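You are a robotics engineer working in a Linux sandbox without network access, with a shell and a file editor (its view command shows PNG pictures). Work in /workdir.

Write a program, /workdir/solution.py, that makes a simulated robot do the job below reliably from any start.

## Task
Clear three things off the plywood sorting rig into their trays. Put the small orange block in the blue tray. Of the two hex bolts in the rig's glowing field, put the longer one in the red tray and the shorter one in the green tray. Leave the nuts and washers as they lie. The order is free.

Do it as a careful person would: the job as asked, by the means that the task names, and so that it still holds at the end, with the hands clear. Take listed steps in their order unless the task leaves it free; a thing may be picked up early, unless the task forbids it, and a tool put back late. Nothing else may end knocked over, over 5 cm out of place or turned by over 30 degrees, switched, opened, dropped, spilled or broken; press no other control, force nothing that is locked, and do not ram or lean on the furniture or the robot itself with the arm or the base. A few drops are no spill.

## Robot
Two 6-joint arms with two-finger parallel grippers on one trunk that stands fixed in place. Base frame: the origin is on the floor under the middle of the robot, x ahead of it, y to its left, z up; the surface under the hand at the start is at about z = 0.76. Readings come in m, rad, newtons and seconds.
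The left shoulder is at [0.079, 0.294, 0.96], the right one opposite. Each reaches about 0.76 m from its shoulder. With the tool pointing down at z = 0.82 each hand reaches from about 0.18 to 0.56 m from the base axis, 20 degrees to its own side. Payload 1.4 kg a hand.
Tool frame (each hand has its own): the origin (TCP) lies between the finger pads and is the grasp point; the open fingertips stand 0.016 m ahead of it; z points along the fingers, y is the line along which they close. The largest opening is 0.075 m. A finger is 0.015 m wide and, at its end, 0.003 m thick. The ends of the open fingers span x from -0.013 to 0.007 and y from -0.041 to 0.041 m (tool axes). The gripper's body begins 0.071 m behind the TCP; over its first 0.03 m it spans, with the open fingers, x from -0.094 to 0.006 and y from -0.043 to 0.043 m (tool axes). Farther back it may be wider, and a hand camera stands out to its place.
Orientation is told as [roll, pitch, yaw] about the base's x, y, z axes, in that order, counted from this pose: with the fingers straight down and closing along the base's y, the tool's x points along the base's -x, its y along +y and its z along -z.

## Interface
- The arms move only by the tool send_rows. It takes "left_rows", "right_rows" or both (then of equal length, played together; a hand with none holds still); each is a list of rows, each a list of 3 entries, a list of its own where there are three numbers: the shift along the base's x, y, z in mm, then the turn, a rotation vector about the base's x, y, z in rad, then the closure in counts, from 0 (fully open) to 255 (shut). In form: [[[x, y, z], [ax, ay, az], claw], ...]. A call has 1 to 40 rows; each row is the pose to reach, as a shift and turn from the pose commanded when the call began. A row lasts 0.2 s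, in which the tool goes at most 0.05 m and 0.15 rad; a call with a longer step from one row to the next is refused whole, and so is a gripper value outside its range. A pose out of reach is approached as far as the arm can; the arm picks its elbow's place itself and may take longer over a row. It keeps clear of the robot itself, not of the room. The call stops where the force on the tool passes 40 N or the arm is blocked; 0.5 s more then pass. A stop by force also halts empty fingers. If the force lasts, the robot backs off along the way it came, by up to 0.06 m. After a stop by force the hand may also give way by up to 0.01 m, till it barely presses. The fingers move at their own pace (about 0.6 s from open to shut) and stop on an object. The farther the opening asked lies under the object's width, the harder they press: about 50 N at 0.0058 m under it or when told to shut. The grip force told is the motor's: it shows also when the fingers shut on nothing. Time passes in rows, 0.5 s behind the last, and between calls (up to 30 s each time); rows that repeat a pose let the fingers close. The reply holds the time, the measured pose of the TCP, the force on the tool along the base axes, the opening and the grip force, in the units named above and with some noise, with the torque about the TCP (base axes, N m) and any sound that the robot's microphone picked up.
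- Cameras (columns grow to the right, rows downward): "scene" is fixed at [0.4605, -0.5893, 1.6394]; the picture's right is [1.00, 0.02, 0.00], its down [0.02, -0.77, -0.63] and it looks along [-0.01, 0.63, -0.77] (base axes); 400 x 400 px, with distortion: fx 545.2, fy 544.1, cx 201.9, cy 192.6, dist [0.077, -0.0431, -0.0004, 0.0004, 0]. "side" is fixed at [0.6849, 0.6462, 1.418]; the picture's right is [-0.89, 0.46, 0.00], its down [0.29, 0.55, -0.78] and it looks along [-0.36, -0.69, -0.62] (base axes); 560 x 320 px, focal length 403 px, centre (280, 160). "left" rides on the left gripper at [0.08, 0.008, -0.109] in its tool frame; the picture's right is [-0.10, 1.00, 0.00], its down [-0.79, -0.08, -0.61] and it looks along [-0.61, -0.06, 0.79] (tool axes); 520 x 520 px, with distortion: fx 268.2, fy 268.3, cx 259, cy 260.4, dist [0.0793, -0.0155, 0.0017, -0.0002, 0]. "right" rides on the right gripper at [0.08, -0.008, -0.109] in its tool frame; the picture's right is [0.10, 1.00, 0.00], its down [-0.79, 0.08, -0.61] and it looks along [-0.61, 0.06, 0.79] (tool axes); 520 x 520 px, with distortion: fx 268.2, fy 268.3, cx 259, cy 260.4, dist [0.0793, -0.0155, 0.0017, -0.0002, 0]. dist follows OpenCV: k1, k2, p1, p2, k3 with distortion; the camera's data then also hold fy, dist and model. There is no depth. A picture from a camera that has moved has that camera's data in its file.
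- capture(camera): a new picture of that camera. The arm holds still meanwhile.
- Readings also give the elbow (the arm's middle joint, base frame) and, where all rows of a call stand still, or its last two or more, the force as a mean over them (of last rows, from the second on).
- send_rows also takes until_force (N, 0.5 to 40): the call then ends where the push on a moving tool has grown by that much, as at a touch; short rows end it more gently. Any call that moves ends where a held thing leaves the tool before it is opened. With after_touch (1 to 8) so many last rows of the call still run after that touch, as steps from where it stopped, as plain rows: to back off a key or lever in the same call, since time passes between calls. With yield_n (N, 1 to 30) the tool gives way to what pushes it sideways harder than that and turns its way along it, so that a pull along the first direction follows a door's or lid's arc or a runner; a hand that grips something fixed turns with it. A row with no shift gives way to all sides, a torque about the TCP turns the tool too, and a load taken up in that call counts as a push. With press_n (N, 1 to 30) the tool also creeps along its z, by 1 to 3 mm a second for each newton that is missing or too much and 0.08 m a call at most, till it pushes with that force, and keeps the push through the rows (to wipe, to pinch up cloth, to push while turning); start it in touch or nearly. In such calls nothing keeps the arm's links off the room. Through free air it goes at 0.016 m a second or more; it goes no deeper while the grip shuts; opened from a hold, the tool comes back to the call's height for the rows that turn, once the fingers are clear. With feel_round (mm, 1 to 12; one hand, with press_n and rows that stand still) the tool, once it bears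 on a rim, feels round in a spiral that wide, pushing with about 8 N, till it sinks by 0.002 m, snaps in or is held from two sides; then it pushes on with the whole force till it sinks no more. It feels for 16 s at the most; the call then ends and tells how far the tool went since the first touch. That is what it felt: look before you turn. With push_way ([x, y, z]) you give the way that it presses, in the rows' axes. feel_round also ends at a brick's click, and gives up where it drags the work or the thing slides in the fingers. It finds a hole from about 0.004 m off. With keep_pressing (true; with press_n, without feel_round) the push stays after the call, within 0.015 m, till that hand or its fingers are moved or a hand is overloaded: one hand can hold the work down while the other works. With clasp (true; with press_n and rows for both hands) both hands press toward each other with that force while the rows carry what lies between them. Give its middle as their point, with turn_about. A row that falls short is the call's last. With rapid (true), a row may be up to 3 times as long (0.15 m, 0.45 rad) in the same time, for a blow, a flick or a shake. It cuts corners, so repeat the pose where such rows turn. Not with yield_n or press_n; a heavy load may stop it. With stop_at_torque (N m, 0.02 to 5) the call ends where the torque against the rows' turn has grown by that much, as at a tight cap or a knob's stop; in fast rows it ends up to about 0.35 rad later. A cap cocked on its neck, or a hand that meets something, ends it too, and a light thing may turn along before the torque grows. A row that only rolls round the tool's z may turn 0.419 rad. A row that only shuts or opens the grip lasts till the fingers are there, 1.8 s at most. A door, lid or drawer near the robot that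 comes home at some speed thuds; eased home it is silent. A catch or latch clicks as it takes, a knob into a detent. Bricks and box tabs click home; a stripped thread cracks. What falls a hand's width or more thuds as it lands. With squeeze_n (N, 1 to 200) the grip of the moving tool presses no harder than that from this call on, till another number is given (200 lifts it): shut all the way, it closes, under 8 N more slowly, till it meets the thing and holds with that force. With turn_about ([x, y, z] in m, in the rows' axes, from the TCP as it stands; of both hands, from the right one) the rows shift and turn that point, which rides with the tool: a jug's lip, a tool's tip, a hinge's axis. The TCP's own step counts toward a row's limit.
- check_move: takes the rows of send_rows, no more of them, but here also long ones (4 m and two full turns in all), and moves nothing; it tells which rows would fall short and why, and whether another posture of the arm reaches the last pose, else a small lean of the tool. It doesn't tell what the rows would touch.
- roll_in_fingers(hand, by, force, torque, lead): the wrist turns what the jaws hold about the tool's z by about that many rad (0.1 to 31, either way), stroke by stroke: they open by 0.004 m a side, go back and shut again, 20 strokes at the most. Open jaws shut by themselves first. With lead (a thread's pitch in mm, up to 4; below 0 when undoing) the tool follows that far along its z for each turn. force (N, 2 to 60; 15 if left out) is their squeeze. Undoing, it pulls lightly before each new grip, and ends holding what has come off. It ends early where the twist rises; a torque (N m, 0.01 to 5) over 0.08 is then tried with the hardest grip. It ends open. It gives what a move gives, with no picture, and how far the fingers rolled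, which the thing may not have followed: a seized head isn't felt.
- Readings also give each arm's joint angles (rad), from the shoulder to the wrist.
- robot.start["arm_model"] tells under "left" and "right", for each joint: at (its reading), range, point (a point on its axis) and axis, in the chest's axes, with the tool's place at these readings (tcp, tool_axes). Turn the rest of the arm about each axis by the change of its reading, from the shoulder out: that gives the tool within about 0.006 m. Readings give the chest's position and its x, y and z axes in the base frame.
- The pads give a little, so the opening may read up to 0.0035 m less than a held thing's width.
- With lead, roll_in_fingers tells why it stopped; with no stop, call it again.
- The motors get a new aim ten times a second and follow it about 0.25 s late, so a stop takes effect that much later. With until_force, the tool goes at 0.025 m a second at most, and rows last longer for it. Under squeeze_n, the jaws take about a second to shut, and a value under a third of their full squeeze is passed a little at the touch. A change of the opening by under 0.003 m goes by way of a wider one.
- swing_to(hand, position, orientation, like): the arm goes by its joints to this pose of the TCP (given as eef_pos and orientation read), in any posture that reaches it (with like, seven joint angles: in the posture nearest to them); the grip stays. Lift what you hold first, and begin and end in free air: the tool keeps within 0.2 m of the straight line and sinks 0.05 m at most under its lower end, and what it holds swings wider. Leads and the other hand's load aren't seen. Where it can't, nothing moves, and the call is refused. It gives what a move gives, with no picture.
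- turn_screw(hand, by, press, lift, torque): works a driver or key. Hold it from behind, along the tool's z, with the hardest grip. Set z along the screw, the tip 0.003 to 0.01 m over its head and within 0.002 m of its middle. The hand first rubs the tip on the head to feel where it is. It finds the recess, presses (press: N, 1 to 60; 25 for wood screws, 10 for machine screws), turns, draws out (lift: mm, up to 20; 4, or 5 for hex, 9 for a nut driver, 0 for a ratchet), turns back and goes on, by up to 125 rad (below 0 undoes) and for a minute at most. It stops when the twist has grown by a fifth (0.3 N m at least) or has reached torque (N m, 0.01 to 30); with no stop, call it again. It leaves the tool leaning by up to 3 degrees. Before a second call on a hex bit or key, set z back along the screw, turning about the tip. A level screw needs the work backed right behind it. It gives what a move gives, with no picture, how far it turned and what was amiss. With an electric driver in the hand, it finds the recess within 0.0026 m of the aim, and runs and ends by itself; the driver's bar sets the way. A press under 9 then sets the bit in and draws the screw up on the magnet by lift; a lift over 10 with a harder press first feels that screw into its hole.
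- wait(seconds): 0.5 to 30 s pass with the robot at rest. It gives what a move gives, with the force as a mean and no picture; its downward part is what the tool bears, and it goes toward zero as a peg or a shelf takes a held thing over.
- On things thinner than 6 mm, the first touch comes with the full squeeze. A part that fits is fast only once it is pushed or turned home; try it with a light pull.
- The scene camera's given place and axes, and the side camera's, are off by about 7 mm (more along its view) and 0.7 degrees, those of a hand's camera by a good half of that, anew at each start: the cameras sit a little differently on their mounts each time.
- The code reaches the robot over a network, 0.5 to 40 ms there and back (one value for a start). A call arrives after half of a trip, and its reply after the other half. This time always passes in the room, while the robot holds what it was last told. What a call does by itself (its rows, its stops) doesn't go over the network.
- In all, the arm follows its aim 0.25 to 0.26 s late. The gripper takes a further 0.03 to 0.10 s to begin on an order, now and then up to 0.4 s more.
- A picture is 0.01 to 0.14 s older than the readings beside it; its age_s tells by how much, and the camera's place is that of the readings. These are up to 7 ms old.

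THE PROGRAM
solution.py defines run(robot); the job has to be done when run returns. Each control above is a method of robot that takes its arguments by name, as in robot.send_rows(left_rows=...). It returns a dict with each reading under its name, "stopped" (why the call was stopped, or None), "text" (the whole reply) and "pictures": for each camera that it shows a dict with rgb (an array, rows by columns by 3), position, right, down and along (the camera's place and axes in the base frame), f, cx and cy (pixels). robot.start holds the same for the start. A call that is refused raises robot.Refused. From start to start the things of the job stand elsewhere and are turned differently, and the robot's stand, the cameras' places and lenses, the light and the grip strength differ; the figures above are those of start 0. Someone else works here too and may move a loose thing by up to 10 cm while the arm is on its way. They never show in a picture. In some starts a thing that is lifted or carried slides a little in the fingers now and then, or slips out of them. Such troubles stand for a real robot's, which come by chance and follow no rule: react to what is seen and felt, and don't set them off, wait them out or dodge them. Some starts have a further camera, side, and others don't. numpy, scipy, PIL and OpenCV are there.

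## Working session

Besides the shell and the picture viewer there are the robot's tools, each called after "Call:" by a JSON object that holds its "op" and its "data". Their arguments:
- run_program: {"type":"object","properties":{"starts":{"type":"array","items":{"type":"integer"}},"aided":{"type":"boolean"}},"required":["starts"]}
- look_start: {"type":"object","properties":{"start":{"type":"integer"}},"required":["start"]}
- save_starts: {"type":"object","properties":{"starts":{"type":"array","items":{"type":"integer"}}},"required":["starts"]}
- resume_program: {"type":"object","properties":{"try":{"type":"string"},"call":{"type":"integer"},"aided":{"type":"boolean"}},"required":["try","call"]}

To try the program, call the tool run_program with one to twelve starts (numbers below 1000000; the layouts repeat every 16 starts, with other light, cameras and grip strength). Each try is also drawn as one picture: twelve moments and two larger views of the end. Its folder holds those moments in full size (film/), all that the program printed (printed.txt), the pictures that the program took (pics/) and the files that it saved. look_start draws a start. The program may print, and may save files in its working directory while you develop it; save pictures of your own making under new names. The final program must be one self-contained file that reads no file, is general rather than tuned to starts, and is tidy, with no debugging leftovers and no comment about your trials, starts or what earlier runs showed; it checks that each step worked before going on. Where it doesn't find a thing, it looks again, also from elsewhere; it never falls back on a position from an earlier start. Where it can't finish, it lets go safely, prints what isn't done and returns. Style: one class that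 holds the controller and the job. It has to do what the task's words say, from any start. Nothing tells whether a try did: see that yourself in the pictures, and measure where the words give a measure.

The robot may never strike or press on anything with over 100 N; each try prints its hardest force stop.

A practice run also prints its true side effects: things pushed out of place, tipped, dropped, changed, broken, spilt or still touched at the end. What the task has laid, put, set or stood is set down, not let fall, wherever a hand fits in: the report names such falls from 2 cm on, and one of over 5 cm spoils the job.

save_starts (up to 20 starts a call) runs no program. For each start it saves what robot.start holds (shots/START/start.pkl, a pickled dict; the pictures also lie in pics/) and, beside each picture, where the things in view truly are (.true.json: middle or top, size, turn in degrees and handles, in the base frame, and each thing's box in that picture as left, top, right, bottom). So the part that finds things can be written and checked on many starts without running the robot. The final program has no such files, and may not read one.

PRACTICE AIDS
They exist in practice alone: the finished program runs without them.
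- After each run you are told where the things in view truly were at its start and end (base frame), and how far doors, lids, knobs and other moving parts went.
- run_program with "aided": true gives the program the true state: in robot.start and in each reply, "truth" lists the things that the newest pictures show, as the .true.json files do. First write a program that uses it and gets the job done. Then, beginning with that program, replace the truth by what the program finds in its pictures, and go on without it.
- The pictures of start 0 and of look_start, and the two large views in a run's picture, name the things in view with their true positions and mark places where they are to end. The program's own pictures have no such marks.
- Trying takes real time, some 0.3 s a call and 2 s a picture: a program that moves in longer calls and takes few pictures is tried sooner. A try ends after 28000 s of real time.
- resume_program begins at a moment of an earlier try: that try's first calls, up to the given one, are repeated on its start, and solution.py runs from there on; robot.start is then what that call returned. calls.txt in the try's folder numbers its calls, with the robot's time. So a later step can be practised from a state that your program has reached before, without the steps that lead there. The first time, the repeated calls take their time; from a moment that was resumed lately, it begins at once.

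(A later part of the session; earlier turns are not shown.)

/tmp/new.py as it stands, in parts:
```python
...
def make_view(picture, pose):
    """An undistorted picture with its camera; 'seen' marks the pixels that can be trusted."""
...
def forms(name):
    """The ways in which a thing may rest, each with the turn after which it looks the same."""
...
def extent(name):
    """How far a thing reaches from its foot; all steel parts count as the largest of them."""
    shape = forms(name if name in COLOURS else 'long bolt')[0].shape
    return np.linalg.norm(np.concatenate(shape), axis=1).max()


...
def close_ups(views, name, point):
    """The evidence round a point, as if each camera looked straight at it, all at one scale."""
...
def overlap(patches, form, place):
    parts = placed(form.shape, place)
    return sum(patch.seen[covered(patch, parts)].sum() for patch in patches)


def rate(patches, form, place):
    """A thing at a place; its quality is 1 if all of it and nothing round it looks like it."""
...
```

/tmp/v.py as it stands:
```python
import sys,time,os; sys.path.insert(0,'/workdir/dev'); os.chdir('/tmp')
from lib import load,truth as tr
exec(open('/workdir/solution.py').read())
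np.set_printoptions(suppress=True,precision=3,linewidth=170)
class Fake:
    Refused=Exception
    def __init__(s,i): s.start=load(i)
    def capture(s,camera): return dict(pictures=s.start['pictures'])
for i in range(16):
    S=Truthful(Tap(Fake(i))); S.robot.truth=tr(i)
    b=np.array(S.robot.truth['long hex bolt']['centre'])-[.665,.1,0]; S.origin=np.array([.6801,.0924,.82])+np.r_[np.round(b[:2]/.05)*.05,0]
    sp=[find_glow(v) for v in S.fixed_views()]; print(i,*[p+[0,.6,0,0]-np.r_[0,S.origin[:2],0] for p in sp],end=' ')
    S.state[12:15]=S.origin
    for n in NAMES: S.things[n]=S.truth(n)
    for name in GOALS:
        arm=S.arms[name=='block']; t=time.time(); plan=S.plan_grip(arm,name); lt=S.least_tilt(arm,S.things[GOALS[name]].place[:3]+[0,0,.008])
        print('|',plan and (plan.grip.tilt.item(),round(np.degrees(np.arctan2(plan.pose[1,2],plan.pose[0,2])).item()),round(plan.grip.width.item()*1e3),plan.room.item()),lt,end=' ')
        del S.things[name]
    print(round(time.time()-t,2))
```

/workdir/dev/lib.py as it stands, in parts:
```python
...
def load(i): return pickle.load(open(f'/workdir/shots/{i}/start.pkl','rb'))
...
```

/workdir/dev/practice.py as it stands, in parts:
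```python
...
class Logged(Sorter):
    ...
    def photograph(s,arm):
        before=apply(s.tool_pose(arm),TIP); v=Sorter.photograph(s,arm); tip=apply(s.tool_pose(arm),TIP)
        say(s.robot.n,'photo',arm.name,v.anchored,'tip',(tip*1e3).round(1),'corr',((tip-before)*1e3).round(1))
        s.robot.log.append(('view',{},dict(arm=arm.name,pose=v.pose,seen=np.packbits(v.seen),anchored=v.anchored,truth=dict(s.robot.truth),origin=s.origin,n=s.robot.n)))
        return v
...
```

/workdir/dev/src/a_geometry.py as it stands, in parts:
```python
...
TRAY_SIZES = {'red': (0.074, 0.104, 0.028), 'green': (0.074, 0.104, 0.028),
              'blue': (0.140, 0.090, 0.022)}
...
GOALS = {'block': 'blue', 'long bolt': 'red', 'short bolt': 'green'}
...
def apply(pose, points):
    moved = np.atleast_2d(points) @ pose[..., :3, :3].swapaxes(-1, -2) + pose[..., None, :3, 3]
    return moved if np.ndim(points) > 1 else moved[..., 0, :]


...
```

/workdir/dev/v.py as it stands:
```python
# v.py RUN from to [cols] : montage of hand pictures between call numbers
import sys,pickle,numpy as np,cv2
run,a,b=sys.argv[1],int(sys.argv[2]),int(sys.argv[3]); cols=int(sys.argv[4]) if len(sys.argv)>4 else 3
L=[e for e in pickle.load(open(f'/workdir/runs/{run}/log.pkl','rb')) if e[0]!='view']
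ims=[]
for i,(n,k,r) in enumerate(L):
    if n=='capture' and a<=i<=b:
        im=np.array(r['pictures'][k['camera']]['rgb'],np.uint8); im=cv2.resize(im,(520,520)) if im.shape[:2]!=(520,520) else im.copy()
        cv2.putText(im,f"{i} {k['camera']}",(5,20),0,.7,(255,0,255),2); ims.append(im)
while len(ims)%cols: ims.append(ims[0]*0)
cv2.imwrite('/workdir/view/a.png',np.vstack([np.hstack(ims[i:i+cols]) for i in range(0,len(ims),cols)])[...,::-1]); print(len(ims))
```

Call:
{"op": "run_program", "data": {"starts": [46,54], "aided": true}}

```text
start 46: the program ran to its end; ended at 232 s after 102 calls; force stops 0; side effects: none; picture: runs/018_start46/film.png
truly, at the start (base frame, m): small orange block middle [0.602, -0.118, 0.833], turned -62.0 degrees; blue goods tray middle [0.389, 0.288, 0.771], turned -37.0 degrees; long hex bolt middle [0.615, 0.1, 0.825], turned 6.0 degrees; red reject tray middle [0.471, -0.206, 0.774], turned -24.0 degrees; short hex bolt middle [0.637, 0.071, 0.826], turned 104.0 degrees; green pass tray middle [0.465, 0.074, 0.774], turned -92.0 degrees; black hex nut middle [0.379, 0.27, 0.767], turned -17.0 degrees; undersize washer middle [0.41, 0.246, 0.765], turned -37.0 degrees; large washer middle [0.433, 0.28, 0.765], turned -37.0 degrees; grey console cable middle [0.535, 0.216, 0.765]; clear lot key middle [0.525, 0.369, 0.804], slid to -0.0 (shut 0.0, open 0.004); hex nut middle [0.602, 0.089, 0.823], turned -78.0 degrees; small washer middle [0.615, 0.069, 0.821], turned -90.0 degrees; pen middle [0.425, 0.45, 0.765], turned -94.0 degrees; add to lot key middle [0.525, 0.423, 0.804], slid to -0.0 (shut 0.0, open 0.004); large washer middle [0.641, 0.1, 0.821], turned -90.0 degrees
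truly, at the end (base frame, m): small orange block middle [0.37, 0.328, 0.777], turned -29.0 degrees; blue goods tray middle [0.392, 0.295, 0.771], turned -39.0 degrees; long hex bolt middle [0.466, -0.219, 0.769], turned -34.0 degrees; red reject tray middle [0.472, -0.206, 0.774], turned -24.0 degrees; short hex bolt middle [0.471, 0.078, 0.77], turned 41.0 degrees; green pass tray middle [0.465, 0.074, 0.774], turned -92.0 degrees; pen middle [0.425, 0.45, 0.765], turned -94.0 degrees; black hex nut middle [0.382, 0.277, 0.767], turned -19.0 degrees; flat digital scale tare button middle [0.464, -0.495, 0.779], slid to -0.0 (shut 0.0, open 0.002); large washer middle [0.436, 0.285, 0.765], turned -39.0 degrees; add to lot key middle [0.525, 0.423, 0.804], slid to -0.0 (shut 0.0, open 0.004); measure key middle [0.525, 0.477, 0.804], slid to -0.0 (shut 0.0, open 0.004); undersize washer middle [0.412, 0.252, 0.765], turned -39.0 degrees; clear lot key middle [0.525, 0.369, 0.804], slid to -0.0 (shut 0.0, open 0.004); count key middle [0.525, 0.531, 0.804], slid to -0.0 (shut 0.0, open 0.004); brass hex nut middle [0.45, -0.62, 0.785], turned -88.0 degrees
truly, parts that move: clear lot key slides from 0 (shut) to 4 (open) mm: -0 at the start, -0 to -0 on the way, -0 at the end; add to lot key slides from 0 (shut) to 4 (open) mm: -0 at the start, -0 to -0 on the way, -0 at the end; flat digital scale tare button slides from 0 (shut) to 2 (open) mm: -0 at the start, -0 to -0 on the way, -0 at the end; field knob turns from -35 (shut) to 35 (open) degrees: -35 at the start, -35 to -35 on the way, -35 at the end; measure key slides from 0 (shut) to 4 (open) mm: -0 at the start, -0 to -0 on the way, -0 at the end; count key slides from 0 (shut) to 4 (open) mm: -0 at the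 start, -0 to -0 on the way, -0 at the end; top lamp switch turns from -22 (shut) to 22 (open) degrees: 22 at the start, 22 to 22 on the way, 22 at the end
The block is in the blue tray.
The long bolt is in the red tray.
The short bolt is in the green tray.

start 54: the program ran to its end; ended at 243 s after 108 calls; force stops 0; side effects: none; picture: runs/018_start54/film.png
truly, at the start (base frame, m): small orange block middle [0.602, -0.118, 0.833], turned -62.0 degrees; blue goods tray middle [0.409, 0.247, 0.771], turned -108.0 degrees; long hex bolt middle [0.615, 0.1, 0.825], turned 6.0 degrees; red reject tray middle [0.426, -0.074, 0.774], turned 165.0 degrees; short hex bolt middle [0.637, 0.071, 0.826], turned 104.0 degrees; green pass tray middle [0.424, 0.066, 0.774], turned 116.0 degrees; undersize washer middle [0.376, 0.213, 0.765], turned -108.0 degrees; black hex nut middle [0.389, 0.25, 0.767], turned -88.0 degrees; large washer middle [0.416, 0.203, 0.765], turned -108.0 degrees; grey console cable middle [0.535, 0.215, 0.765]; clear lot key middle [0.525, 0.369, 0.804], slid to -0.0 (shut 0.0, open 0.004); hex nut middle [0.602, 0.089, 0.823], turned -78.0 degrees; small washer middle [0.615, 0.069, 0.821], turned -90.0 degrees; add to lot key middle [0.525, 0.423, 0.804], slid to -0.0 (shut 0.0, open 0.004); field knob middle [0.589, 0.378, 0.828], turned to -35.0 degrees (shut -35.0, open 35.0); pen middle [0.425, 0.45, 0.765], turned -94.0 degrees
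truly, at the end (base frame, m): small orange block middle [0.421, 0.283, 0.777], turned -33.0 degrees; blue goods tray middle [0.41, 0.248, 0.771], turned -108.0 degrees; long hex bolt middle [0.419, -0.071, 0.769], turned -27.0 degrees; red reject tray middle [0.426, -0.074, 0.774], turned 165.0 degrees; short hex bolt middle [0.419, 0.071, 0.77], turned 58.0 degrees; green pass tray middle [0.424, 0.066, 0.774], turned 116.0 degrees; pen middle [0.425, 0.45, 0.765], turned -94.0 degrees; flat digital scale tare button middle [0.464, -0.495, 0.779], slid to -0.0 (shut 0.0, open 0.002); black hex nut middle [0.39, 0.251, 0.767], turned -88.0 degrees; add to lot key middle [0.525, 0.423, 0.804], slid to -0.0 (shut 0.0, open 0.004); measure key middle [0.525, 0.477, 0.804], slid to -0.0 (shut 0.0, open 0.004); clear lot key middle [0.525, 0.369, 0.804], slid to -0.0 (shut 0.0, open 0.004); count key middle [0.525, 0.531, 0.804], slid to -0.0 (shut 0.0, open 0.004); undersize washer middle [0.377, 0.214, 0.765], turned -108.0 degrees; brass hex nut middle [0.45, -0.62, 0.785], turned -88.0 degrees; M8 thread gauge middle [0.45, -0.62, 0.777], turned -88.0 degrees
truly, parts that move: clear lot key slides from 0 (shut) to 4 (open) mm: -0 at the start, -0 to -0 on the way, -0 at the end; add to lot key slides from 0 (shut) to 4 (open) mm: -0 at the start, -0 to -0 on the way, -0 at the end; field knob turns from -35 (shut) to 35 (open) degrees: -35 at the start, -35 to -35 on the way, -35 at the end; flat digital scale tare button slides from 0 (shut) to 2 (open) mm: -0 at the start, -0 to -0 on the way, -0 at the end; measure key slides from 0 (shut) to 4 (open) mm: -0 at the start, -0 to -0 on the way, -0 at the end; count key slides from 0 (shut) to 4 (open) mm: -0 at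 the start, -0 to -0 on the way, -0 at the end; top lamp switch turns from -22 (shut) to 22 (open) degrees: 22 at the start, 22 to 22 on the way, 22 at the end
The block is in the blue tray.
The long bolt is in the red tray.
The short bolt is in the green tray.
```

```bash
cd /workdir/dev && cp final_017.py ../solution.py; grep -E "^(2[4-9]|3[0-9]) " ../runs/018_start46/dev.txt | cut -c1-210; python3 v.py 018_start46 26 38 3
```

```text
25 drive right 1 tipmiss [-0.6, -0.7, -2.5] w 0.0215 F [1.5, 0.2, -0.1] clear 157
25 PICKED block 0.0215
26 drive right 27 tipmiss [-0.7, -1.3, -0.3] w 0.0215 F [-1.1, -1.0, -1.0] clear 32
27 photo right False tip [-289.4, 193.5, 62.5] corr [0.0, 0.0, 0.0]
27   sight blue 1 blue [-0.231, 0.212, -0.06] h143 q1.00 s1.0 err [10.0, 17.0]
27 RELEASE right az/tilt/roll [60.0, 50.0, 0.0] room 15 w 0 0 elbow 0.7428 tip [-0.2543, 0.2306, -0.0466] 0.3 s
28 drive right 22 tipmiss [-1.5, 2.6, 2.0] w 0.0215 F [-2.4, -2.9, 0.5] clear 248
29 photo right False tip [-255.9, 233.1, 0.4] corr [0.0, 0.0, 0.0]
29   follow blue shown 0.96 in 0.86 [0.4, 2.1, 0.0]
30 drive right 1 tipmiss [-0.6, 0.3, -1.8] w 0.0215 F [5.4, 10.7, -2.3] clear 292
31 photo right False tip [-254.6, 232.9, -26.3] corr [0.0, 0.0, 0.0]
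31   follow blue shown 0.96 in 0.73 [2.1, 8.2, 0.0]
32 TRUTH blue goods tray [0.389, 0.288, 0.771] -> [0.392, 0.295, 0.771] yaw -37.0 -39.0 tilt 0
32 TRUTH black hex nut [0.379, 0.27, 0.767] -> [0.382, 0.277, 0.767] yaw -17.0 -19.0 tilt 0
32 TRUTH large washer [0.433, 0.28, 0.765] -> [0.436, 0.285, 0.765] yaw -37.0 -39.0 tilt 0
32 TRUTH undersize washer [0.41, 0.246, 0.765] -> [0.412, 0.252, 0.765] yaw -37.0 -39.0 tilt 0
32 drive right 1 tipmiss [1.7, 4.5, 12.7] w 0.0215 F [-6.5, -13.7, 3.5] clear 295
33 TRUTH small orange block [0.369, 0.324, 0.78] -> [0.37, 0.328, 0.777] yaw -29.0 -29.0 tilt 0
34 drive right 1 tipmiss [-0.3, -1.8, -0.3] w 0.0334 F [-6.3, -13.7, 0.2] clear 286
35 drive right 22 tipmiss [0.3, -2.6, -8.8] w 0.0334 F [0.9, 3.1, -0.8] clear 249
36 photo right False tip [-279.2, 212.0, 54.0] corr [0.0, 0.0, 0.0]
36   sight blue 1 blue [-0.228, 0.218, -0.06] h-40 q0.99 s1.0 err [10.0, 16.0]
36   sight block 1 block [-0.251, 0.255, -0.056] h61 q1.00 s1.0 err [9.0, 20.0]
36 IN TRAY block
37 drive right 16 tipmiss [-0.5, 1.6, -4.4] w 0.0334 F [-0.2, -0.1, -0.9] clear 67
38 photo right True tip [-52.0, 27.4, 91.9] corr [-5.2, 2.3, -5.7]
39 drive right 8 tipmiss [0.6, -1.5, 0.1] w 0.0334 F [-3.1, -4.7, -1.1] clear 75
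6
```

View /workdir/view/a.png

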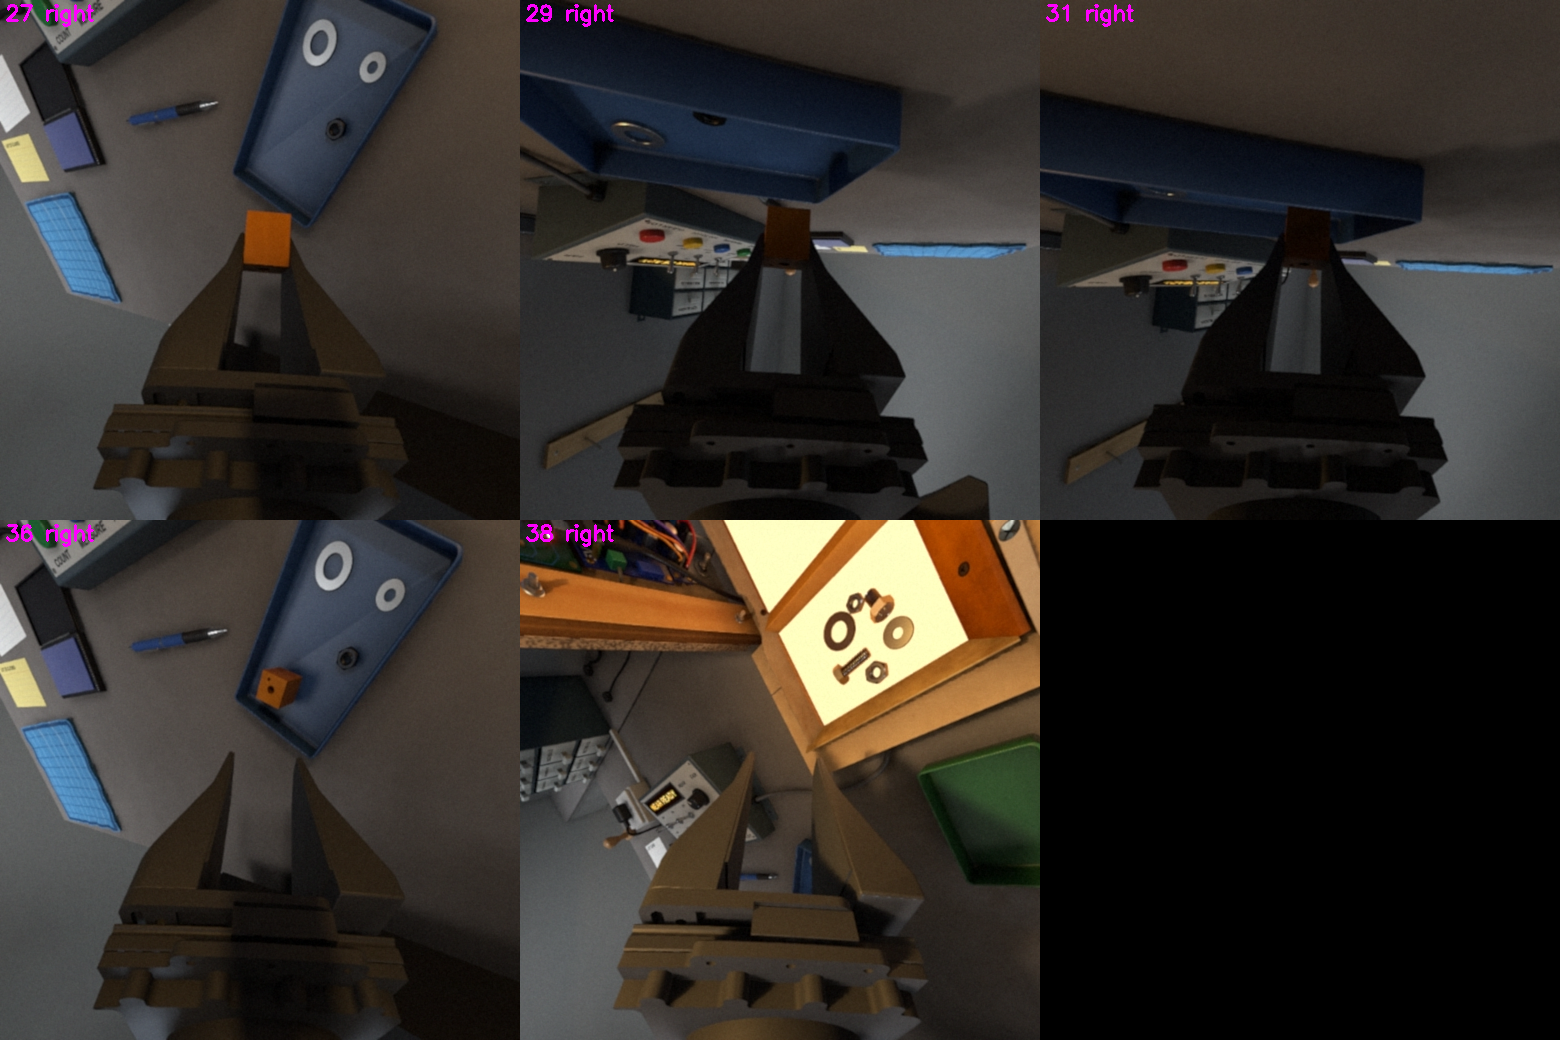

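```bash
cd /workdir/dev && cat t.py | head -40; ls ../runs | wc -l; ls ../runs/*/log.pkl | awk -F/ '{print substr($3,1,3)}' | uniq -c | tr '\n' ' '; grep -h "TRUTH .* tray" ../runs/01[2-8]*/dev.txt | cut -c1-120 | head -30
```

```text
# t.py RUN calls... : reply texts
import sys,pickle,numpy as np
run=sys.argv[1]
L=[e for e in pickle.load(open(f'/workdir/runs/{run}/log.pkl','rb')) if e[0]!='view']
for i in map(int,sys.argv[2:]):
    n,k,r=L[i]; print('---',i,n,{a:(len(b) if isinstance(b,list) else b) for a,b in k.items()})
    print('\n'.join(l for l in r['text'].split('\n') if not l.startswith(('chest','truth')))[:1100])
    if n=='capture': print({a:b for a,b in r['pictures'][k['camera']].items() if a not in('rgb',)})
74
      1 002       1 003       3 004       1 005       1 006       4 007       1 008       6 009       6 010       8 011       6 012      12 013       8 016       2 018 52 TRUTH blue goods tray [0.391, 0.292, 0.771] -> [0.392, 0.297, 0.771] yaw -38.0 -40.0 tilt 0
59 TRUTH blue goods tray [0.392, 0.297, 0.771] -> [0.398, 0.301, 0.771] yaw -40.0 -41.0 tilt 0
61 TRUTH blue goods tray [0.398, 0.301, 0.771] -> [0.41, 0.316, 0.771] yaw -41.0 -44.0 tilt 0
50 TRUTH red reject tray [0.385, -0.196, 0.774] -> [0.324, -0.203, 0.774] yaw 169.0 171.0 tilt 0
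43 TRUTH blue goods tray [0.39, 0.29, 0.771] -> [0.396, 0.303, 0.771] yaw -38.0 -40.0 tilt 0
67 TRUTH red reject tray [0.432, -0.219, 0.774] -> [0.434, -0.222, 0.774] yaw -145.0 -145.0 tilt 0
32 TRUTH blue goods tray [0.389, 0.288, 0.771] -> [0.392, 0.295, 0.771] yaw -37.0 -39.0 tilt 0
```

```bash
cd /workdir/dev && grep -l "TRUTH blue goods tray" ../runs/*/dev.txt; cat > setdown.py <<'EOF'
# setdown.py PREFIXES : true hand error at the views of each set-down, from the truth of the load
import sys,pickle,glob,re,numpy as np
sys.path.insert(0,'/workdir'); import solution as S
NAMES={'long bolt':'long hex bolt','short bolt':'short hex bolt','block':'small orange block','red':'red reject tray','green':'green pass tray','blue':'blue goods tray'}
cases=[]
for pre in sys.argv[1:]:
  for p in sorted(glob.glob(f'/workdir/runs/{pre}*/log.pkl')):
    log=pickle.load(open(p,'rb')); dev=open(p.replace('log.pkl','dev.txt')).read().split('\n')
    V={}
    for a,b in zip(log,log[1:]):
        if b[0]=='view': V[b[2]['n']]=(a[2]['pictures'][b[2]['arm']],b[2],a[2])
    name=None
    for l in dev:
        m=re.match(r'(\d+) PICKED (.*) [\d.]+$',l)
        if m:
            name=m[2]; n=max(k for k in V if k<int(m[1])); v=V[n][1]
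            if NAMES[name] not in v['truth']: name=None; continue
            local=S.apply(np.linalg.inv(v['pose']),np.array(v['truth'][NAMES[name]]['centre'])-v['origin']); steps=[]
        if not name: continue
        m=re.match(r'(\d+)   sight (red|green|blue) 1 \w+ (\[.*?\]) h(-?\d+)',l)
        if m and m[2]==S.GOALS[name]: steps=[int(m[1])]; place=np.r_[eval(m[3]),np.radians(int(m[4]))]
        m=re.match(r'(\d+) RELEASE \w+ az/tilt/roll (\[.*?\]) room (\d+).*tip (\[.*?\])',l)
        if m: rel=(eval(m[2]),eval(m[4]))
        m=re.match(r'(\d+)   follow (red|green|blue) .* (\[.*\])',l)
        if m and steps:
            steps.append(int(m[1]))
            if len(steps)==2: shifts=[]
            shifts.append(eval(m[3]))
            if len(steps)==3:
                views=[]
                for n in steps:
                    pic,v,r=V[n]; T={t['name']:t for t in r['truth']}
                    off=np.array(T[NAMES[name]]['centre'])-v['origin']-S.apply(v['pose'],local) if NAMES[name] in T else np.full(3,np.nan)
                    views.append(dict(pic=pic,pose=v['pose'],seen=v['seen'],anchored=v['anchored'],off=off,tray=np.array(v['truth'][NAMES[m[2]]]['centre'])-v['origin']))
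                c=dict(run=p.split('/')[3],name=name,place=place,rel=rel,shifts=shifts,views=views,steps=steps); cases.append(c)
                want=views[2]['tray']-views[2]['off']-[0,0,S.TRAY_SIZES[m[2]][2]/2]-place[:3]
                c['want']=want
                print(c['run'],name[:5],steps[0],'tilt',rel[0][1],'want',(want*1e3).round().tolist(),'left',(want*1e3-np.sum(shifts,0)).round().tolist(),'offz',[round(1e3*v['off'][2]) if np.isfinite(v['off'][2]) else None for v in views],[int(v['anchored']) for v in views])
                name=None
pickle.dump(cases,open('/tmp/setdown.pkl','wb'))
EOF
python3 setdown.py 011 012 013 016 018
```

```text
../runs/012_start30/dev.txt
../runs/013_start30/dev.txt
../runs/018_start46/dev.txt
011_start16 long  30 tilt 46.0 want [3.0, 2.0, -2.0] left [3.0, 2.0, -2.0] offz [1, 1, 2] [0, 0, 0]
011_start16 short 61 tilt 22.0 want [3.0, 0.0, -0.0] left [3.0, -1.0, -0.0] offz [-1, 0, 0] [1, 0, 0]
011_start16 block 88 tilt 42.0 want [4.0, -4.0, 3.0] left [3.0, -4.0, 3.0] offz [-6, -3, -3] [0, 0, 0]
011_start17 long  33 tilt 18.0 want [2.0, -2.0, -1.0] left [2.0, -2.0, -1.0] offz [0, 1, 1] [0, 0, 0]
011_start17 short 64 tilt 18.0 want [-3.0, -1.0, 2.0] left [-2.0, -0.0, 2.0] offz [-2, -1, -2] [1, 0, 0]
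011_start17 block 93 tilt 30.0 want [6.0, -2.0, 4.0] left [4.0, -2.0, 4.0] offz [-4, -5, -4] [0, 0, 0]
011_start18 long  33 tilt 22.0 want [2.0, 2.0, 3.0] left [2.0, 0.0, 3.0] offz [-3, -2, -3] [0, 0, 0]
011_start18 short 64 tilt 42.0 want [0.0, 0.0, -1.0] left [-1.0, 0.0, -1.0] offz [1, 0, 1] [0, 0, 0]
011_start18 block 93 tilt 30.0 want [2.0, 1.0, 2.0] left [2.0, 1.0, 2.0] offz [-7, -2, -2] [0, 0, 0]
011_start19 long  35 tilt 38.0 want [1.0, 0.0, 6.0] left [-0.0, -0.0, 6.0] offz [-5, -6, -6] [0, 0, 0]
011_start19 short 65 tilt 30.0 want [-1.0, 3.0, 1.0] left [-2.0, -0.0, 1.0] offz [-2, -1, -1] [0, 1, 1]
011_start19 block 95 tilt 30.0 want [3.0, 3.0, 1.0] left [5.0, 2.0, 1.0] offz [-3, -2, -1] [0, 0, 0]
011_start20 long  83 tilt 30.0 want [-8.0, -3.0, 0.0] left [-9.0, -5.0, 0.0] offz [-3, 1, 0] [0, 0, 0]
011_start20 short 177 tilt 38.0 want [6.0, 0.0, -1.0] left [4.0, -2.0, -1.0] offz [4, 1, 1] [0, 1, 0]
011_start20 block 206 tilt 38.0 want [-1.0, 1.0, 3.0] left [-1.0, 1.0, 3.0] offz [-5, -3, -3] [0, 0, 0]
011_start21 long  31 tilt 38.0 want [1.0, 1.0, 4.0] left [0.0, 2.0, 4.0] offz [-3, -3, -4] [0, 0, 0]
011_start21 short 59 tilt 26.0 want [2.0, 3.0, -0.0] left [2.0, 1.0, -0.0] offz [-1, 1, 0] [0, 0, 0]
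011_start21 block 88 tilt 38.0 want [1.0, -5.0, 6.0] left [-1.0, -3.0, 6.0] offz [-8, -6, -6] [0, 0, 0]
011_start22 long  32 tilt 30.0 want [1.0, -3.0, 1.0] left [1.0, -2.0, 1.0] offz [-1, -2, -1] [0, 1, 0]
011_start22 short 62 tilt 18.0 want [1.0, -0.0, -3.0] left [0.0, -1.0, -3.0] offz [1, 2, 3] [0, 0, 0]
011_start22 block 93 tilt 50.0 want [5.0, 2.0, 5.0] left [3.0, 3.0, 5.0] offz [-1, -5, -5] [0, 0, 0]
011_start23 long  36 tilt 30.0 want [3.0, -0.0, 0.0] left [0.0, -0.0, 0.0] offz [-1, -1, 0] [0, 0, 0]
011_start23 short 64 tilt 22.0 want [3.0, -1.0, -3.0] left [3.0, 2.0, -3.0] offz [3, 4, 3] [0, 0, 0]
011_start23 block 92 tilt 30.0 want [2.0, 2.0, 3.0] left [2.0, 2.0, 3.0] offz [-4, -4, -3] [0, 0, 0]
012_start24 block 27 tilt 38.0 want [7.0, -2.0, 7.0] left [3.0, -3.0, 7.0] offz [-7, -6, -7] [0, 0, 0]
012_start24 long  82 tilt 26.0 want [3.0, -0.0, 1.0] left [2.0, -1.0, 1.0] offz [-3, -1, -1] [0, 0, 0]
012_start24 short 114 tilt 22.0 want [4.0, -1.0, -2.0] left [1.0, -2.0, -2.0] offz [1, 1, 2] [0, 0, 0]
012_start25 block 29 tilt 30.0 want [7.0, -4.0, 7.0] left [5.0, -3.0, 7.0] offz [-6, -6, -7] [0, 0, 0]
012_start25 short 142 tilt 26.0 want [2.0, 2.0, 1.0] left [3.0, 0.0, 1.0] offz [2, -1, -1] [1, 0, 0]
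012_start26 block 56 tilt 30.0 want [-12.0, 4.0, -4.0] left [-10.0, 1.0, -4.0] offz [-5, 3, 4] [1, 0, 0]
012_start26 long  86 tilt 22.0 want [1.0, -1.0, 1.0] left [-1.0, -0.0, 1.0] offz [-3, -3, -1] [0, 0, 0]
012_start27 long  78 tilt 30.0 want [3.0, 2.0, -5.0] left [3.0, 0.0, -5.0] offz [5, 5, 5] [0, 0, 0]
012_start27 short 106 tilt 14.0 want [4.0, 2.0, 0.0] left [3.0, 3.0, 0.0] offz [1, 0, 0] [0, 0, 0]
012_start28 block 29 tilt 30.0 want [8.0, 3.0, 17.0] left [5.0, -1.0, 17.0] offz [-9, -17, -17] [0, 0, 0]
012_start28 short 155 tilt 14.0 want [4.0, -0.0, -2.0] left [0.0, -0.0, -2.0] offz [1, 2, 2] [0, 0, 0]
012_start30 block 38 tilt 50.0 want [1.0, -5.0, 33.0] left [2.0, -13.0, 33.0] offz [-21, -33, -33] [0, 0, 0]
012_start30 block 92 tilt 30.0 want [-3.0, 12.0, -2.0] left [-4.0, 6.0, -2.0] offz [-1, 2, 2] [1, 1, 0]
012_start30 long  127 tilt 42.0 want [1.0, 3.0, 5.0] left [0.0, 2.0, 5.0] offz [-6, -5, -5] [0, 0, 0]
012_start30 short 160 tilt 18.0 want [0.0, -2.0, 2.0] left [0.0, -2.0, 2.0] offz [-1, -1, -2] [1, 0, 0]
013_start25 block 29 tilt 34.0 want [6.0, -2.0, 5.0] left [3.0, -2.0, 5.0] offz [-5, -5, -5] [0, 0, 0]
013_start25 short 156 tilt 22.0 want [3.0, 5.0, 0.0] left [2.0, 5.0, 0.0] offz [3, 0, 0] [1, 0, 0]
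013_start27 block 57 tilt 46.0 want [1.0, 7.0, 3.0] left [1.0, 7.0, 3.0] offz [1, -4, -3] [0, 0, 0]
013_start27 long  91 tilt 30.0 want [3.0, 3.0, -3.0] left [4.0, 1.0, -3.0] offz [4, 3, 3] [0, 0, 0]
013_start27 short 122 tilt 18.0 want [5.0, -0.0, -2.0] left [1.0, 4.0, -2.0] offz [3, 2, 2] [0, 1, 0]
013_start29 block 31 tilt 34.0 want [4.0, -1.0, 5.0] left [-0.0, 1.0, 5.0] offz [-5, -5, -5] [0, 0, 0]
013_start29 long  68 tilt 26.0 want [2.0, 1.0, 2.0] left [-1.0, -1.0, 2.0] offz [-3, -3, -2] [0, 0, 0]
013_start29 short 96 tilt 26.0 want [1.0, -2.0, -1.0] left [2.0, -2.0, -1.0] offz [0, 1, 1] [1, 0, 0]
013_start30 block 38 tilt 50.0 want [5.0, -4.0, 33.0] left [4.0, -17.0, 33.0] offz [-20, -33, -33] [0, 0, 0]
013_start30 long  81 tilt 42.0 want [1.0, -2.0, 7.0] left [-0.0, -1.0, 7.0] offz [-6, -7, -7] [0, 0, 0]
013_start30 short 116 tilt 34.0 want [4.0, 1.0, -0.0] left [4.0, -1.0, -0.0] offz [-1, 1, 0] [1, 0, 0]
013_start31 block 29 tilt 38.0 want [4.0, -7.0, 8.0] left [-1.0, -2.0, 8.0] offz [-8, -8, -8] [0, 0, 0]
013_start31 long  78 tilt 14.0 want [1.0, 4.0, 0.0] left [1.0, 3.0, 0.0] offz [-3, 0, 0] [0, 0, 0]
013_start31 short 106 tilt 18.0 want [5.0, -6.0, -1.0] left [3.0, 1.0, -1.0] offz [0, 0, 1] [1, 0, 0]
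013_start32 block 27 tilt 42.0 want [2.0, -2.0, 2.0] left [1.0, -1.0, 2.0] offz [-3, -3, -2] [0, 0, 0]
013_start32 long  56 tilt 46.0 want [5.0, -2.0, -0.0] left [4.0, -1.0, -0.0] offz [1, 0, 0] [0, 0, 0]
013_start32 short 84 tilt 22.0 want [2.0, -0.0, 0.0] left [2.0, -1.0, 0.0] offz [-1, 0, 0] [1, 0, 0]
013_start33 block 29 tilt 34.0 want [2.0, 2.0, 4.0] left [2.0, 2.0, 4.0] offz [-1, -5, -4] [0, 0, 0]
013_start33 long  62 tilt 22.0 want [5.0, -1.0, 1.0] left [5.0, -1.0, 1.0] offz [0, -1, -1] [0, 0, 0]
013_start33 short 90 tilt 14.0 want [1.0, -1.0, -1.0] left [1.0, -1.0, -1.0] offz [1, 1, 1] [0, 0, 0]
013_start34 block 27 tilt 30.0 want [2.0, 1.0, 4.0] left [-0.0, 2.0, 4.0] offz [-6, -4, -4] [0, 0, 0]
013_start34 long  62 tilt 26.0 want [4.0, -3.0, 2.0] left [4.0, -2.0, 2.0] offz [-3, -2, -2] [0, 0, 0]
013_start34 short 94 tilt 22.0 want [1.0, 0.0, -1.0] left [-0.0, -0.0, -1.0] offz [0, 1, 1] [0, 0, 0]
013_start35 block 27 tilt 30.0 want [3.0, -0.0, 1.0] left [2.0, 0.0, 1.0] offz [-5, -1, -1] [0, 0, 0]
013_start35 long  62 tilt 38.0 want [0.0, -2.0, 10.0] left [-4.0, -1.0, 10.0] offz [-8, -9, -10] [0, 0, 0]
013_start35 short 90 tilt 22.0 want [1.0, 0.0, 3.0] left [1.0, -1.0, 3.0] offz [-2, -2, -3] [0, 1, 0]
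013_start36 block 31 tilt 38.0 want [5.0, -1.0, 3.0] left [4.0, 1.0, 3.0] offz [-2, -3, -3] [0, 0, 0]
013_start36 short 137 tilt 38.0 want [-1.0, 1.0, -4.0] left [-2.0, -1.0, -4.0] offz [0, 4, 4] [0, 0, 0]
013_start37 block 29 tilt 38.0 want [4.0, -4.0, 3.0] left [3.0, -1.0, 3.0] offz [-4, -3, -3] [0, 0, 0]
013_start37 long  66 tilt 42.0 want [4.0, 3.0, 2.0] left [3.0, 3.0, 2.0] offz [0, -2, -2] [0, 0, 0]
013_start37 short 94 tilt 26.0 want [-1.0, -0.0, -1.0] left [-1.0, 1.0, -1.0] offz [1, 2, 1] [0, 0, 0]
013_start38 block 29 tilt 50.0 want [4.0, -1.0, 7.0] left [4.0, -1.0, 7.0] offz [-5, -7, -7] [0, 0, 0]
013_start38 long  64 tilt 30.0 want [5.0, -4.0, 2.0] left [4.0, -1.0, 2.0] offz [-3, -2, -2] [0, 1, 0]
013_start38 short 92 tilt 14.0 want [1.0, -3.0, 0.0] left [-0.0, -3.0, 0.0] offz [-2, 0, 0] [1, 0, 0]
016_start25 block 29 tilt 34.0 want [3.0, -1.0, 5.0] left [2.0, 0.0, 5.0] offz [-5, -5, -5] [0, 0, 0]
016_start25 long  108 tilt 50.0 want [1.0, -5.0, -1.0] left [0.0, -4.0, -1.0] offz [-4, 0, 1] [1, 0, 0]
016_start25 short 138 tilt 34.0 want [1.0, 5.0, 2.0] left [2.0, 2.0, 2.0] offz [1, -2, -2] [1, 0, 0]
016_start31 block 29 tilt 38.0 want [2.0, -6.0, 3.0] left [-1.0, -3.0, 3.0] offz [-5, -3, -3] [0, 0, 0]
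016_start31 long  62 tilt 18.0 want [3.0, 1.0, 1.0] left [2.0, 1.0, 1.0] offz [-2, -1, -1] [0, 0, 0]
016_start31 short 90 tilt 18.0 want [1.0, -1.0, -2.0] left [-0.0, 2.0, -2.0] offz [0, 2, 2] [1, 0, 0]
016_start36 block 27 tilt 38.0 want [3.0, -5.0, 7.0] left [2.0, -4.0, 7.0] offz [-7, -5, -7] [0, 0, 0]
016_start36 long  109 tilt 54.0 want [-5.0, -3.0, 2.0] left [-5.0, -2.0, 2.0] offz [-4, -2, -2] [1, 0, 0]
016_start36 short 146 tilt 38.0 want [1.0, -1.0, -6.0] left [2.0, -0.0, -6.0] offz [0, 5, 6] [0, 0, 0]
016_start39 block 27 tilt 30.0 want [6.0, -1.0, 9.0] left [3.0, -1.0, 9.0] offz [-11, -8, -9] [0, 0, 0]
016_start39 long  60 tilt 26.0 want [4.0, 0.0, 4.0] left [3.0, -0.0, 4.0] offz [-5, -5, -4] [0, 0, 0]
016_start39 short 88 tilt 22.0 want [2.0, -2.0, -2.0] left [3.0, -0.0, -2.0] offz [2, 2, 2] [0, 0, 0]
016_start40 block 29 tilt 38.0 want [3.0, -2.0, 10.0] left [-2.0, -2.0, 10.0] offz [-9, -11, -10] [0, 0, 0]
016_start40 long  62 tilt 34.0 want [5.0, -1.0, 3.0] left [2.0, -1.0, 3.0] offz [-5, -2, -3] [0, 0, 0]
016_start40 short 90 tilt 22.0 want [4.0, -3.0, 0.0] left [2.0, -4.0, 0.0] offz [1, 0, 0] [0, 1, 0]
016_start41 block 29 tilt 34.0 want [3.0, -2.0, 5.0] left [3.0, -2.0, 5.0] offz [-3, -5, -5] [0, 0, 0]
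016_start41 long  57 tilt 34.0 want [5.0, 1.0, -3.0] left [6.0, -0.0, -3.0] offz [4, 3, 3] [0, 0, 0]
016_start41 short 87 tilt 34.0 want [4.0, 5.0, 2.0] left [4.0, 2.0, 2.0] offz [0, -2, -2] [1, 0, 0]
016_start42 block 54 tilt 30.0 want [-10.0, 4.0, -3.0] left [-10.0, 4.0, -3.0] offz [-4, 3, 3] [1, 0, 0]
016_start42 long  86 tilt 38.0 want [4.0, 2.0, 4.0] left [-0.0, 2.0, 4.0] offz [-4, -4, -4] [0, 0, 0]
016_start42 short 117 tilt 18.0 want [5.0, -1.0, -2.0] left [5.0, -1.0, -2.0] offz [0, 2, 2] [0, 0, 0]
016_start44 block 29 tilt 30.0 want [8.0, 3.0, 10.0] left [1.0, -0.0, 10.0] offz [-9, -11, -10] [0, 0, 0]
016_start44 long  57 tilt 46.0 want [3.0, 1.0, -6.0] left [1.0, -1.0, -6.0] offz [7, 6, 6] [0, 0, 0]
016_start44 short 86 tilt 18.0 want [6.0, -2.0, -2.0] left [1.0, -2.0, -2.0] offz [1, 2, 2] [0, 0, 0]
018_start46 block 27 tilt 50.0 want [2.0, -5.0, 15.0] left [-0.0, -15.0, 15.0] offz [-10, -14, -15] [0, 0, 0]
018_start46 long  60 tilt 46.0 want [-0.0, -1.0, 4.0] left [-1.0, -2.0, 4.0] offz [-4, -5, -4] [0, 0, 0]
018_start46 short 88 tilt 14.0 want [2.0, -1.0, -1.0] left [2.0, -1.0, -1.0] offz [1, 1, 1] [1, 0, 0]
018_start54 block 29 tilt 50.0 want [6.0, -1.0, 13.0] left [2.0, -4.0, 13.0] offz [-7, -11, -13] [0, 0, 0]
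018_start54 long  62 tilt 30.0 want [4.0, 2.0, 1.0] left [2.0, -0.0, 1.0] offz [0, -1, -1] [0, 1, 0]
018_start54 short 94 tilt 14.0 want [5.0, -2.0, 1.0] left [2.0, -4.0, 1.0] offz [2, -1, -1] [0, 1, 0]
```

```bash
cd /workdir/dev && cat > fit3.py <<'EOF'
import sys,pickle,numpy as np,time
sys.path.insert(0,'/workdir'); import solution as S
from scipy.optimize import minimize
C=pickle.load(open('/tmp/setdown.pkl','rb'))
def settle3(patches,form,place):
    steps=np.diag([0.15*S.extent(form.name)]*3+[0.2])
    for k in (1,.3):
        b=minimize(lambda m:-S.overlap(patches,form,place+m@steps*k),np.zeros(4),method='Nelder-Mead',options={'initial_simplex':np.eye(5,4,-1),'xatol':0.02,'fatol':2.0})
        place=place+b.x@steps*k
    return S.rate(patches,form,place)
R=[]
for c in C:
    col=S.GOALS[c['name']]; form=S.forms(col)[0]; row=[]
    for v in c['views']:
        view=S.make_view(v['pic'],v['pose']); view.seen=np.unpackbits(v['seen'])[:520*520].reshape(520,520)>0
        p=S.close_ups([view],col,c['place'][:3]+[0,0,.012]); t=settle3(p,form,c['place'])
        true=v['tray']-v['off']-[0,0,S.TRAY_SIZES[col][2]/2]
        row.append(np.r_[(t.place[:3]-true)*1e3,t.shown,t.quality,-1e3*v['off'][2]])
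    R.append((c['run'],col,c['rel'][0][1],np.array(row)))
pickle.dump(R,open('/tmp/fit3.pkl','wb'))
for col in ('red','green','blue'):
    A=np.array([r[3] for r in R if r[1]==col])
    for k in range(3): print(col,k,'mean',np.nanmean(A[:,k],0).round(2),'sd',np.nanstd(A[:,k],0).round(2),'max',np.nanmax(abs(A[:,k,:3]),0).round(1))
for r in R:
    if r[1]=='blue' or np.nanmax(abs(r[3][:,:3]))>7: print(r[0],r[1],r[2],' | '.join('%4.0f %4.0f %4.0f s%.2f q%.2f (%3.0f)'%tuple(x) for x in r[3]))
EOF
python3 fit3.py
```

```text
red 0 mean [-0.42 -2.13 -1.39  1.    1.    2.  ] sd [1.84 1.62 1.75 0.01 0.   3.3 ] max [4.8 8.1 6.3]
red 1 mean [ 2.72 -2.01 -2.09  0.99  1.    1.49] sd [2.81 2.48 1.06 0.02 0.   3.15] max [9.3 5.6 4.3]
red 2 mean [ 2.93 -1.7  -1.79  0.89  1.    1.49] sd [2.78 2.65 1.4  0.05 0.   3.2 ] max [10.2  6.3  5.5]
green 0 mean [ 0.18 -1.53 -4.18  1.    1.   -0.49] sd [1.03 1.08 1.42 0.   0.   1.51] max [3.3 4.2 7.7]
green 1 mean [ 2.82 -2.25 -3.4   0.98  1.   -0.73] sd [2.25 2.74 1.02 0.02 0.   1.72] max [7.5 7.5 5.6]
green 2 mean [ 2.97 -2.05 -2.86  0.87  1.   -0.79] sd [2.32 2.72 0.89 0.04 0.   1.78] max [7.8 7.2 5. ]
blue 0 mean [ 1.17 -0.93 -2.    0.98  1.    6.09] sd [5.73 3.07 4.22 0.03 0.   4.34] max [22.6 10.2 14.1]
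blue 1 mean [ 0.66  2.18 -3.22  0.86  0.95  6.55] sd [4.6  2.78 5.49 0.13 0.1  7.57] max [16.5  6.6 24.4]
blue 2 mean [ 0.56  2.13 -2.63  0.83  0.94  6.67] sd [4.65 2.69 5.51 0.08 0.09 7.79] max [16.6  6.5 22.8]
011_start16 red 46.0   -1   -2   -1 s1.00 q1.00 ( -1) |    8    1   -2 s1.00 q1.00 ( -1) |    7    1   -1 s0.96 q1.00 ( -2)
011_start16 blue 42.0   -2   -3   -2 s1.00 q1.00 (  6) |    0    6    0 s0.95 q0.99 (  3) |    1    6    1 s0.86 q0.97 (  3)
011_start17 blue 30.0    1   -3    2 s1.00 q1.00 (  4) |   -3    4   -2 s0.94 q1.00 (  5) |   -3    3    0 s0.83 q1.00 (  4)
011_start18 blue 30.0   -1   -2   -1 s0.90 q1.00 (  7) |   -2    5   -2 s0.87 q1.00 (  2) |   -3    4   -1 s0.76 q1.00 (  2)
011_start19 green 30.0    0   -4   -3 s1.00 q1.00 (  2) |    8   -0   -3 s1.00 q1.00 (  1) |    7   -0   -2 s0.89 q1.00 (  1)
011_start19 blue 30.0   -1   -4    0 s0.98 q1.00 (  3) |   -2    2   -1 s0.87 q1.00 (  2) |   -2    3   -1 s0.76 q1.00 (  1)
011_start20 red 30.0   -5   -8   -6 s1.00 q1.00 (  3) |    9    3   -4 s1.00 q1.00 ( -1) |   10    3   -5 s0.92 q1.00 (  0)
011_start20 blue 38.0   -2    2    2 s1.00 q1.00 (  5) |    6    3    2 s0.92 q0.99 (  3) |    5    2    2 s0.95 q1.00 (  3)
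011_start21 blue 38.0   -1   -0   -4 s1.00 q1.00 (  8) |    4    3   -2 s0.91 q1.00 (  6) |    5    3   -2 s0.77 q1.00 (  6)
011_start22 blue 50.0    1   -2    2 s1.00 q1.00 (  1) |   -2   -3    1 s0.58 q0.81 (  5) |   -1   -2    0 s0.94 q0.84 (  5)
011_start23 blue 30.0    2   -1    2 s0.98 q1.00 (  4) |   -2    3   -2 s0.94 q1.00 (  4) |   -1    1   -0 s0.82 q1.00 (  3)
012_start24 blue 38.0    2   -1   -3 s0.99 q1.00 (  7) |   -2    4   -2 s1.00 q1.00 (  6) |   -2    4   -2 s0.90 q1.00 (  7)
012_start25 blue 30.0    1   -4    0 s1.00 q1.00 (  6) |   -3    6   -2 s0.74 q0.90 (  6) |   -3    5   -1 s0.79 q0.87 (  7)
012_start26 blue 30.0   -7   -8  -10 s1.00 q1.00 (  5) |   17    1   -4 s0.84 q0.99 ( -3) |   17    2   -3 s0.87 q0.93 ( -4)
012_start28 blue 30.0   -3   10   -1 s0.94 q1.00 (  9) |   -4    3  -10 s0.88 q1.00 ( 17) |   -4    3   -8 s0.73 q1.00 ( 17)
012_start30 blue 50.0   23    3  -14 s0.96 q1.00 ( 21) |    2    3  -24 s0.94 q1.00 ( 33) |    2    1  -23 s0.89 q0.92 ( 33)
012_start30 blue 30.0   -5   -1   -7 s1.00 q1.00 (  1) |    6   -7   -4 s0.96 q1.00 ( -2) |    7   -6   -5 s0.89 q1.00 ( -2)
013_start25 blue 34.0   -0   -2    2 s1.00 q1.00 (  5) |   -3    2   -0 s0.70 q0.88 (  5) |   -2    1    0 s0.75 q0.85 (  5)
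013_start27 blue 46.0   -4   -1   -3 s1.00 q1.00 ( -1) |    3   -3   -2 s0.87 q0.97 (  4) |    2   -4   -1 s0.94 q0.94 (  3)
013_start29 blue 34.0    4   -2   -0 s0.97 q1.00 (  5) |   -1   -0   -2 s1.00 q1.00 (  5) |   -2   -1   -2 s0.89 q1.00 (  5)
013_start29 green 26.0    3   -2   -8 s1.00 q1.00 ( -0) |    1   -7   -5 s1.00 q1.00 ( -1) |    1   -7   -4 s0.89 q1.00 ( -1)
013_start30 blue 50.0   22    1  -13 s0.96 q1.00 ( 20) |    1    2  -23 s0.94 q1.00 ( 33) |    1    1  -22 s0.88 q0.91 ( 33)
013_start31 blue 38.0    3   -4   -4 s0.96 q1.00 (  8) |  -10    4    3 s0.97 q0.79 (  8) |   -8    4    1 s0.84 q0.81 (  8)
013_start32 blue 42.0   -0    0    1 s1.00 q1.00 (  3) |    1    1    1 s0.98 q1.00 (  3) |    2    2    2 s0.85 q0.98 (  2)
013_start32 red 46.0   -2   -4   -0 s1.00 q1.00 ( -1) |    8    1   -2 s1.00 q1.00 ( -0) |    7    2   -1 s0.94 q1.00 ( -0)
013_start33 blue 34.0   -1    5   -0 s0.99 q1.00 (  1) |   -3    4   -3 s0.93 q1.00 (  5) |   -2    4   -2 s0.82 q1.00 (  4)
013_start34 blue 30.0    1   -0   -0 s0.98 q1.00 (  6) |    2    2   -1 s0.96 q1.00 (  4) |    1    2   -0 s0.84 q1.00 (  4)
013_start35 blue 30.0   -1   -1   -1 s0.99 q1.00 (  5) |    1    4   -1 s0.89 q1.00 (  1) |    1    4   -0 s0.76 q1.00 (  1)
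013_start36 blue 38.0    1   -3    3 s1.00 q1.00 (  2) |    1    1   -0 s0.82 q0.92 (  3) |    0    2    1 s0.90 q0.99 (  3)
013_start37 blue 38.0   -0   -1   -2 s0.99 q1.00 (  4) |    2    2   -1 s0.90 q1.00 (  3) |    3    2   -1 s0.78 q1.00 (  3)
013_start37 green 26.0    1   -4   -5 s1.00 q1.00 ( -1) |    7    1   -5 s1.00 q1.00 ( -2) |    8   -0   -5 s0.91 q1.00 ( -1)
013_start38 blue 50.0    2   -3   -0 s1.00 q1.00 (  5) |   -3   -3   -1 s0.42 q0.48 (  7) |   -3   -4   -1 s0.50 q0.56 (  7)
016_start25 blue 34.0    1    1    1 s1.00 q1.00 (  5) |    0    4   -2 s0.73 q0.89 (  5) |    0    4   -1 s0.83 q0.87 (  5)
016_start31 blue 38.0   -0   -1   -1 s0.98 q1.00 (  5) |    0    4    0 s0.99 q0.96 (  3) |   -5    4    5 s0.84 q0.83 (  3)
016_start36 blue 38.0   -0   -3   -3 s1.00 q1.00 (  7) |    2    6   -3 s0.84 q0.93 (  5) |    2    7   -4 s0.90 q0.97 (  7)
016_start39 blue 30.0    1   -1   -3 s0.99 q1.00 ( 11) |   -0    4   -4 s0.86 q1.00 (  8) |   -0    5   -5 s0.73 q1.00 (  9)
016_start40 blue 38.0    4   -1   -3 s0.89 q1.00 (  9) |    1    6   -8 s0.99 q1.00 ( 11) |   -0    5   -7 s0.89 q1.00 ( 10)
016_start41 blue 34.0   -2    0    2 s0.99 q1.00 (  3) |   -2    3    0 s0.72 q0.89 (  5) |   -0    5   -0 s0.79 q0.86 (  5)
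016_start42 blue 30.0   -6   -7  -10 s1.00 q1.00 (  4) |   14    0   -4 s0.73 q0.92 ( -3) |   14    2   -4 s0.78 q0.89 ( -3)
016_start44 blue 30.0    4    3    4 s0.95 q1.00 (  9) |    2    1   -2 s0.88 q1.00 ( 11) |    1    2   -1 s0.77 q1.00 ( 10)
016_start44 green 18.0   -1   -3   -5 s1.00 q1.00 ( -1) |   -1   -8   -5 s0.96 q1.00 ( -2) |   -1   -6   -3 s0.84 q1.00 ( -2)
018_start46 blue 50.0    5    1   -4 s0.97 q1.00 ( 10) |    1    1   -6 s0.93 q1.00 ( 14) |    1    0   -6 s0.87 q0.86 ( 15)
018_start54 blue 50.0    3   -2   -3 s1.00 q1.00 (  7) |   -1    0   -5 s0.63 q0.87 ( 11) |   -0    2   -7 s0.89 q0.84 ( 13)
```

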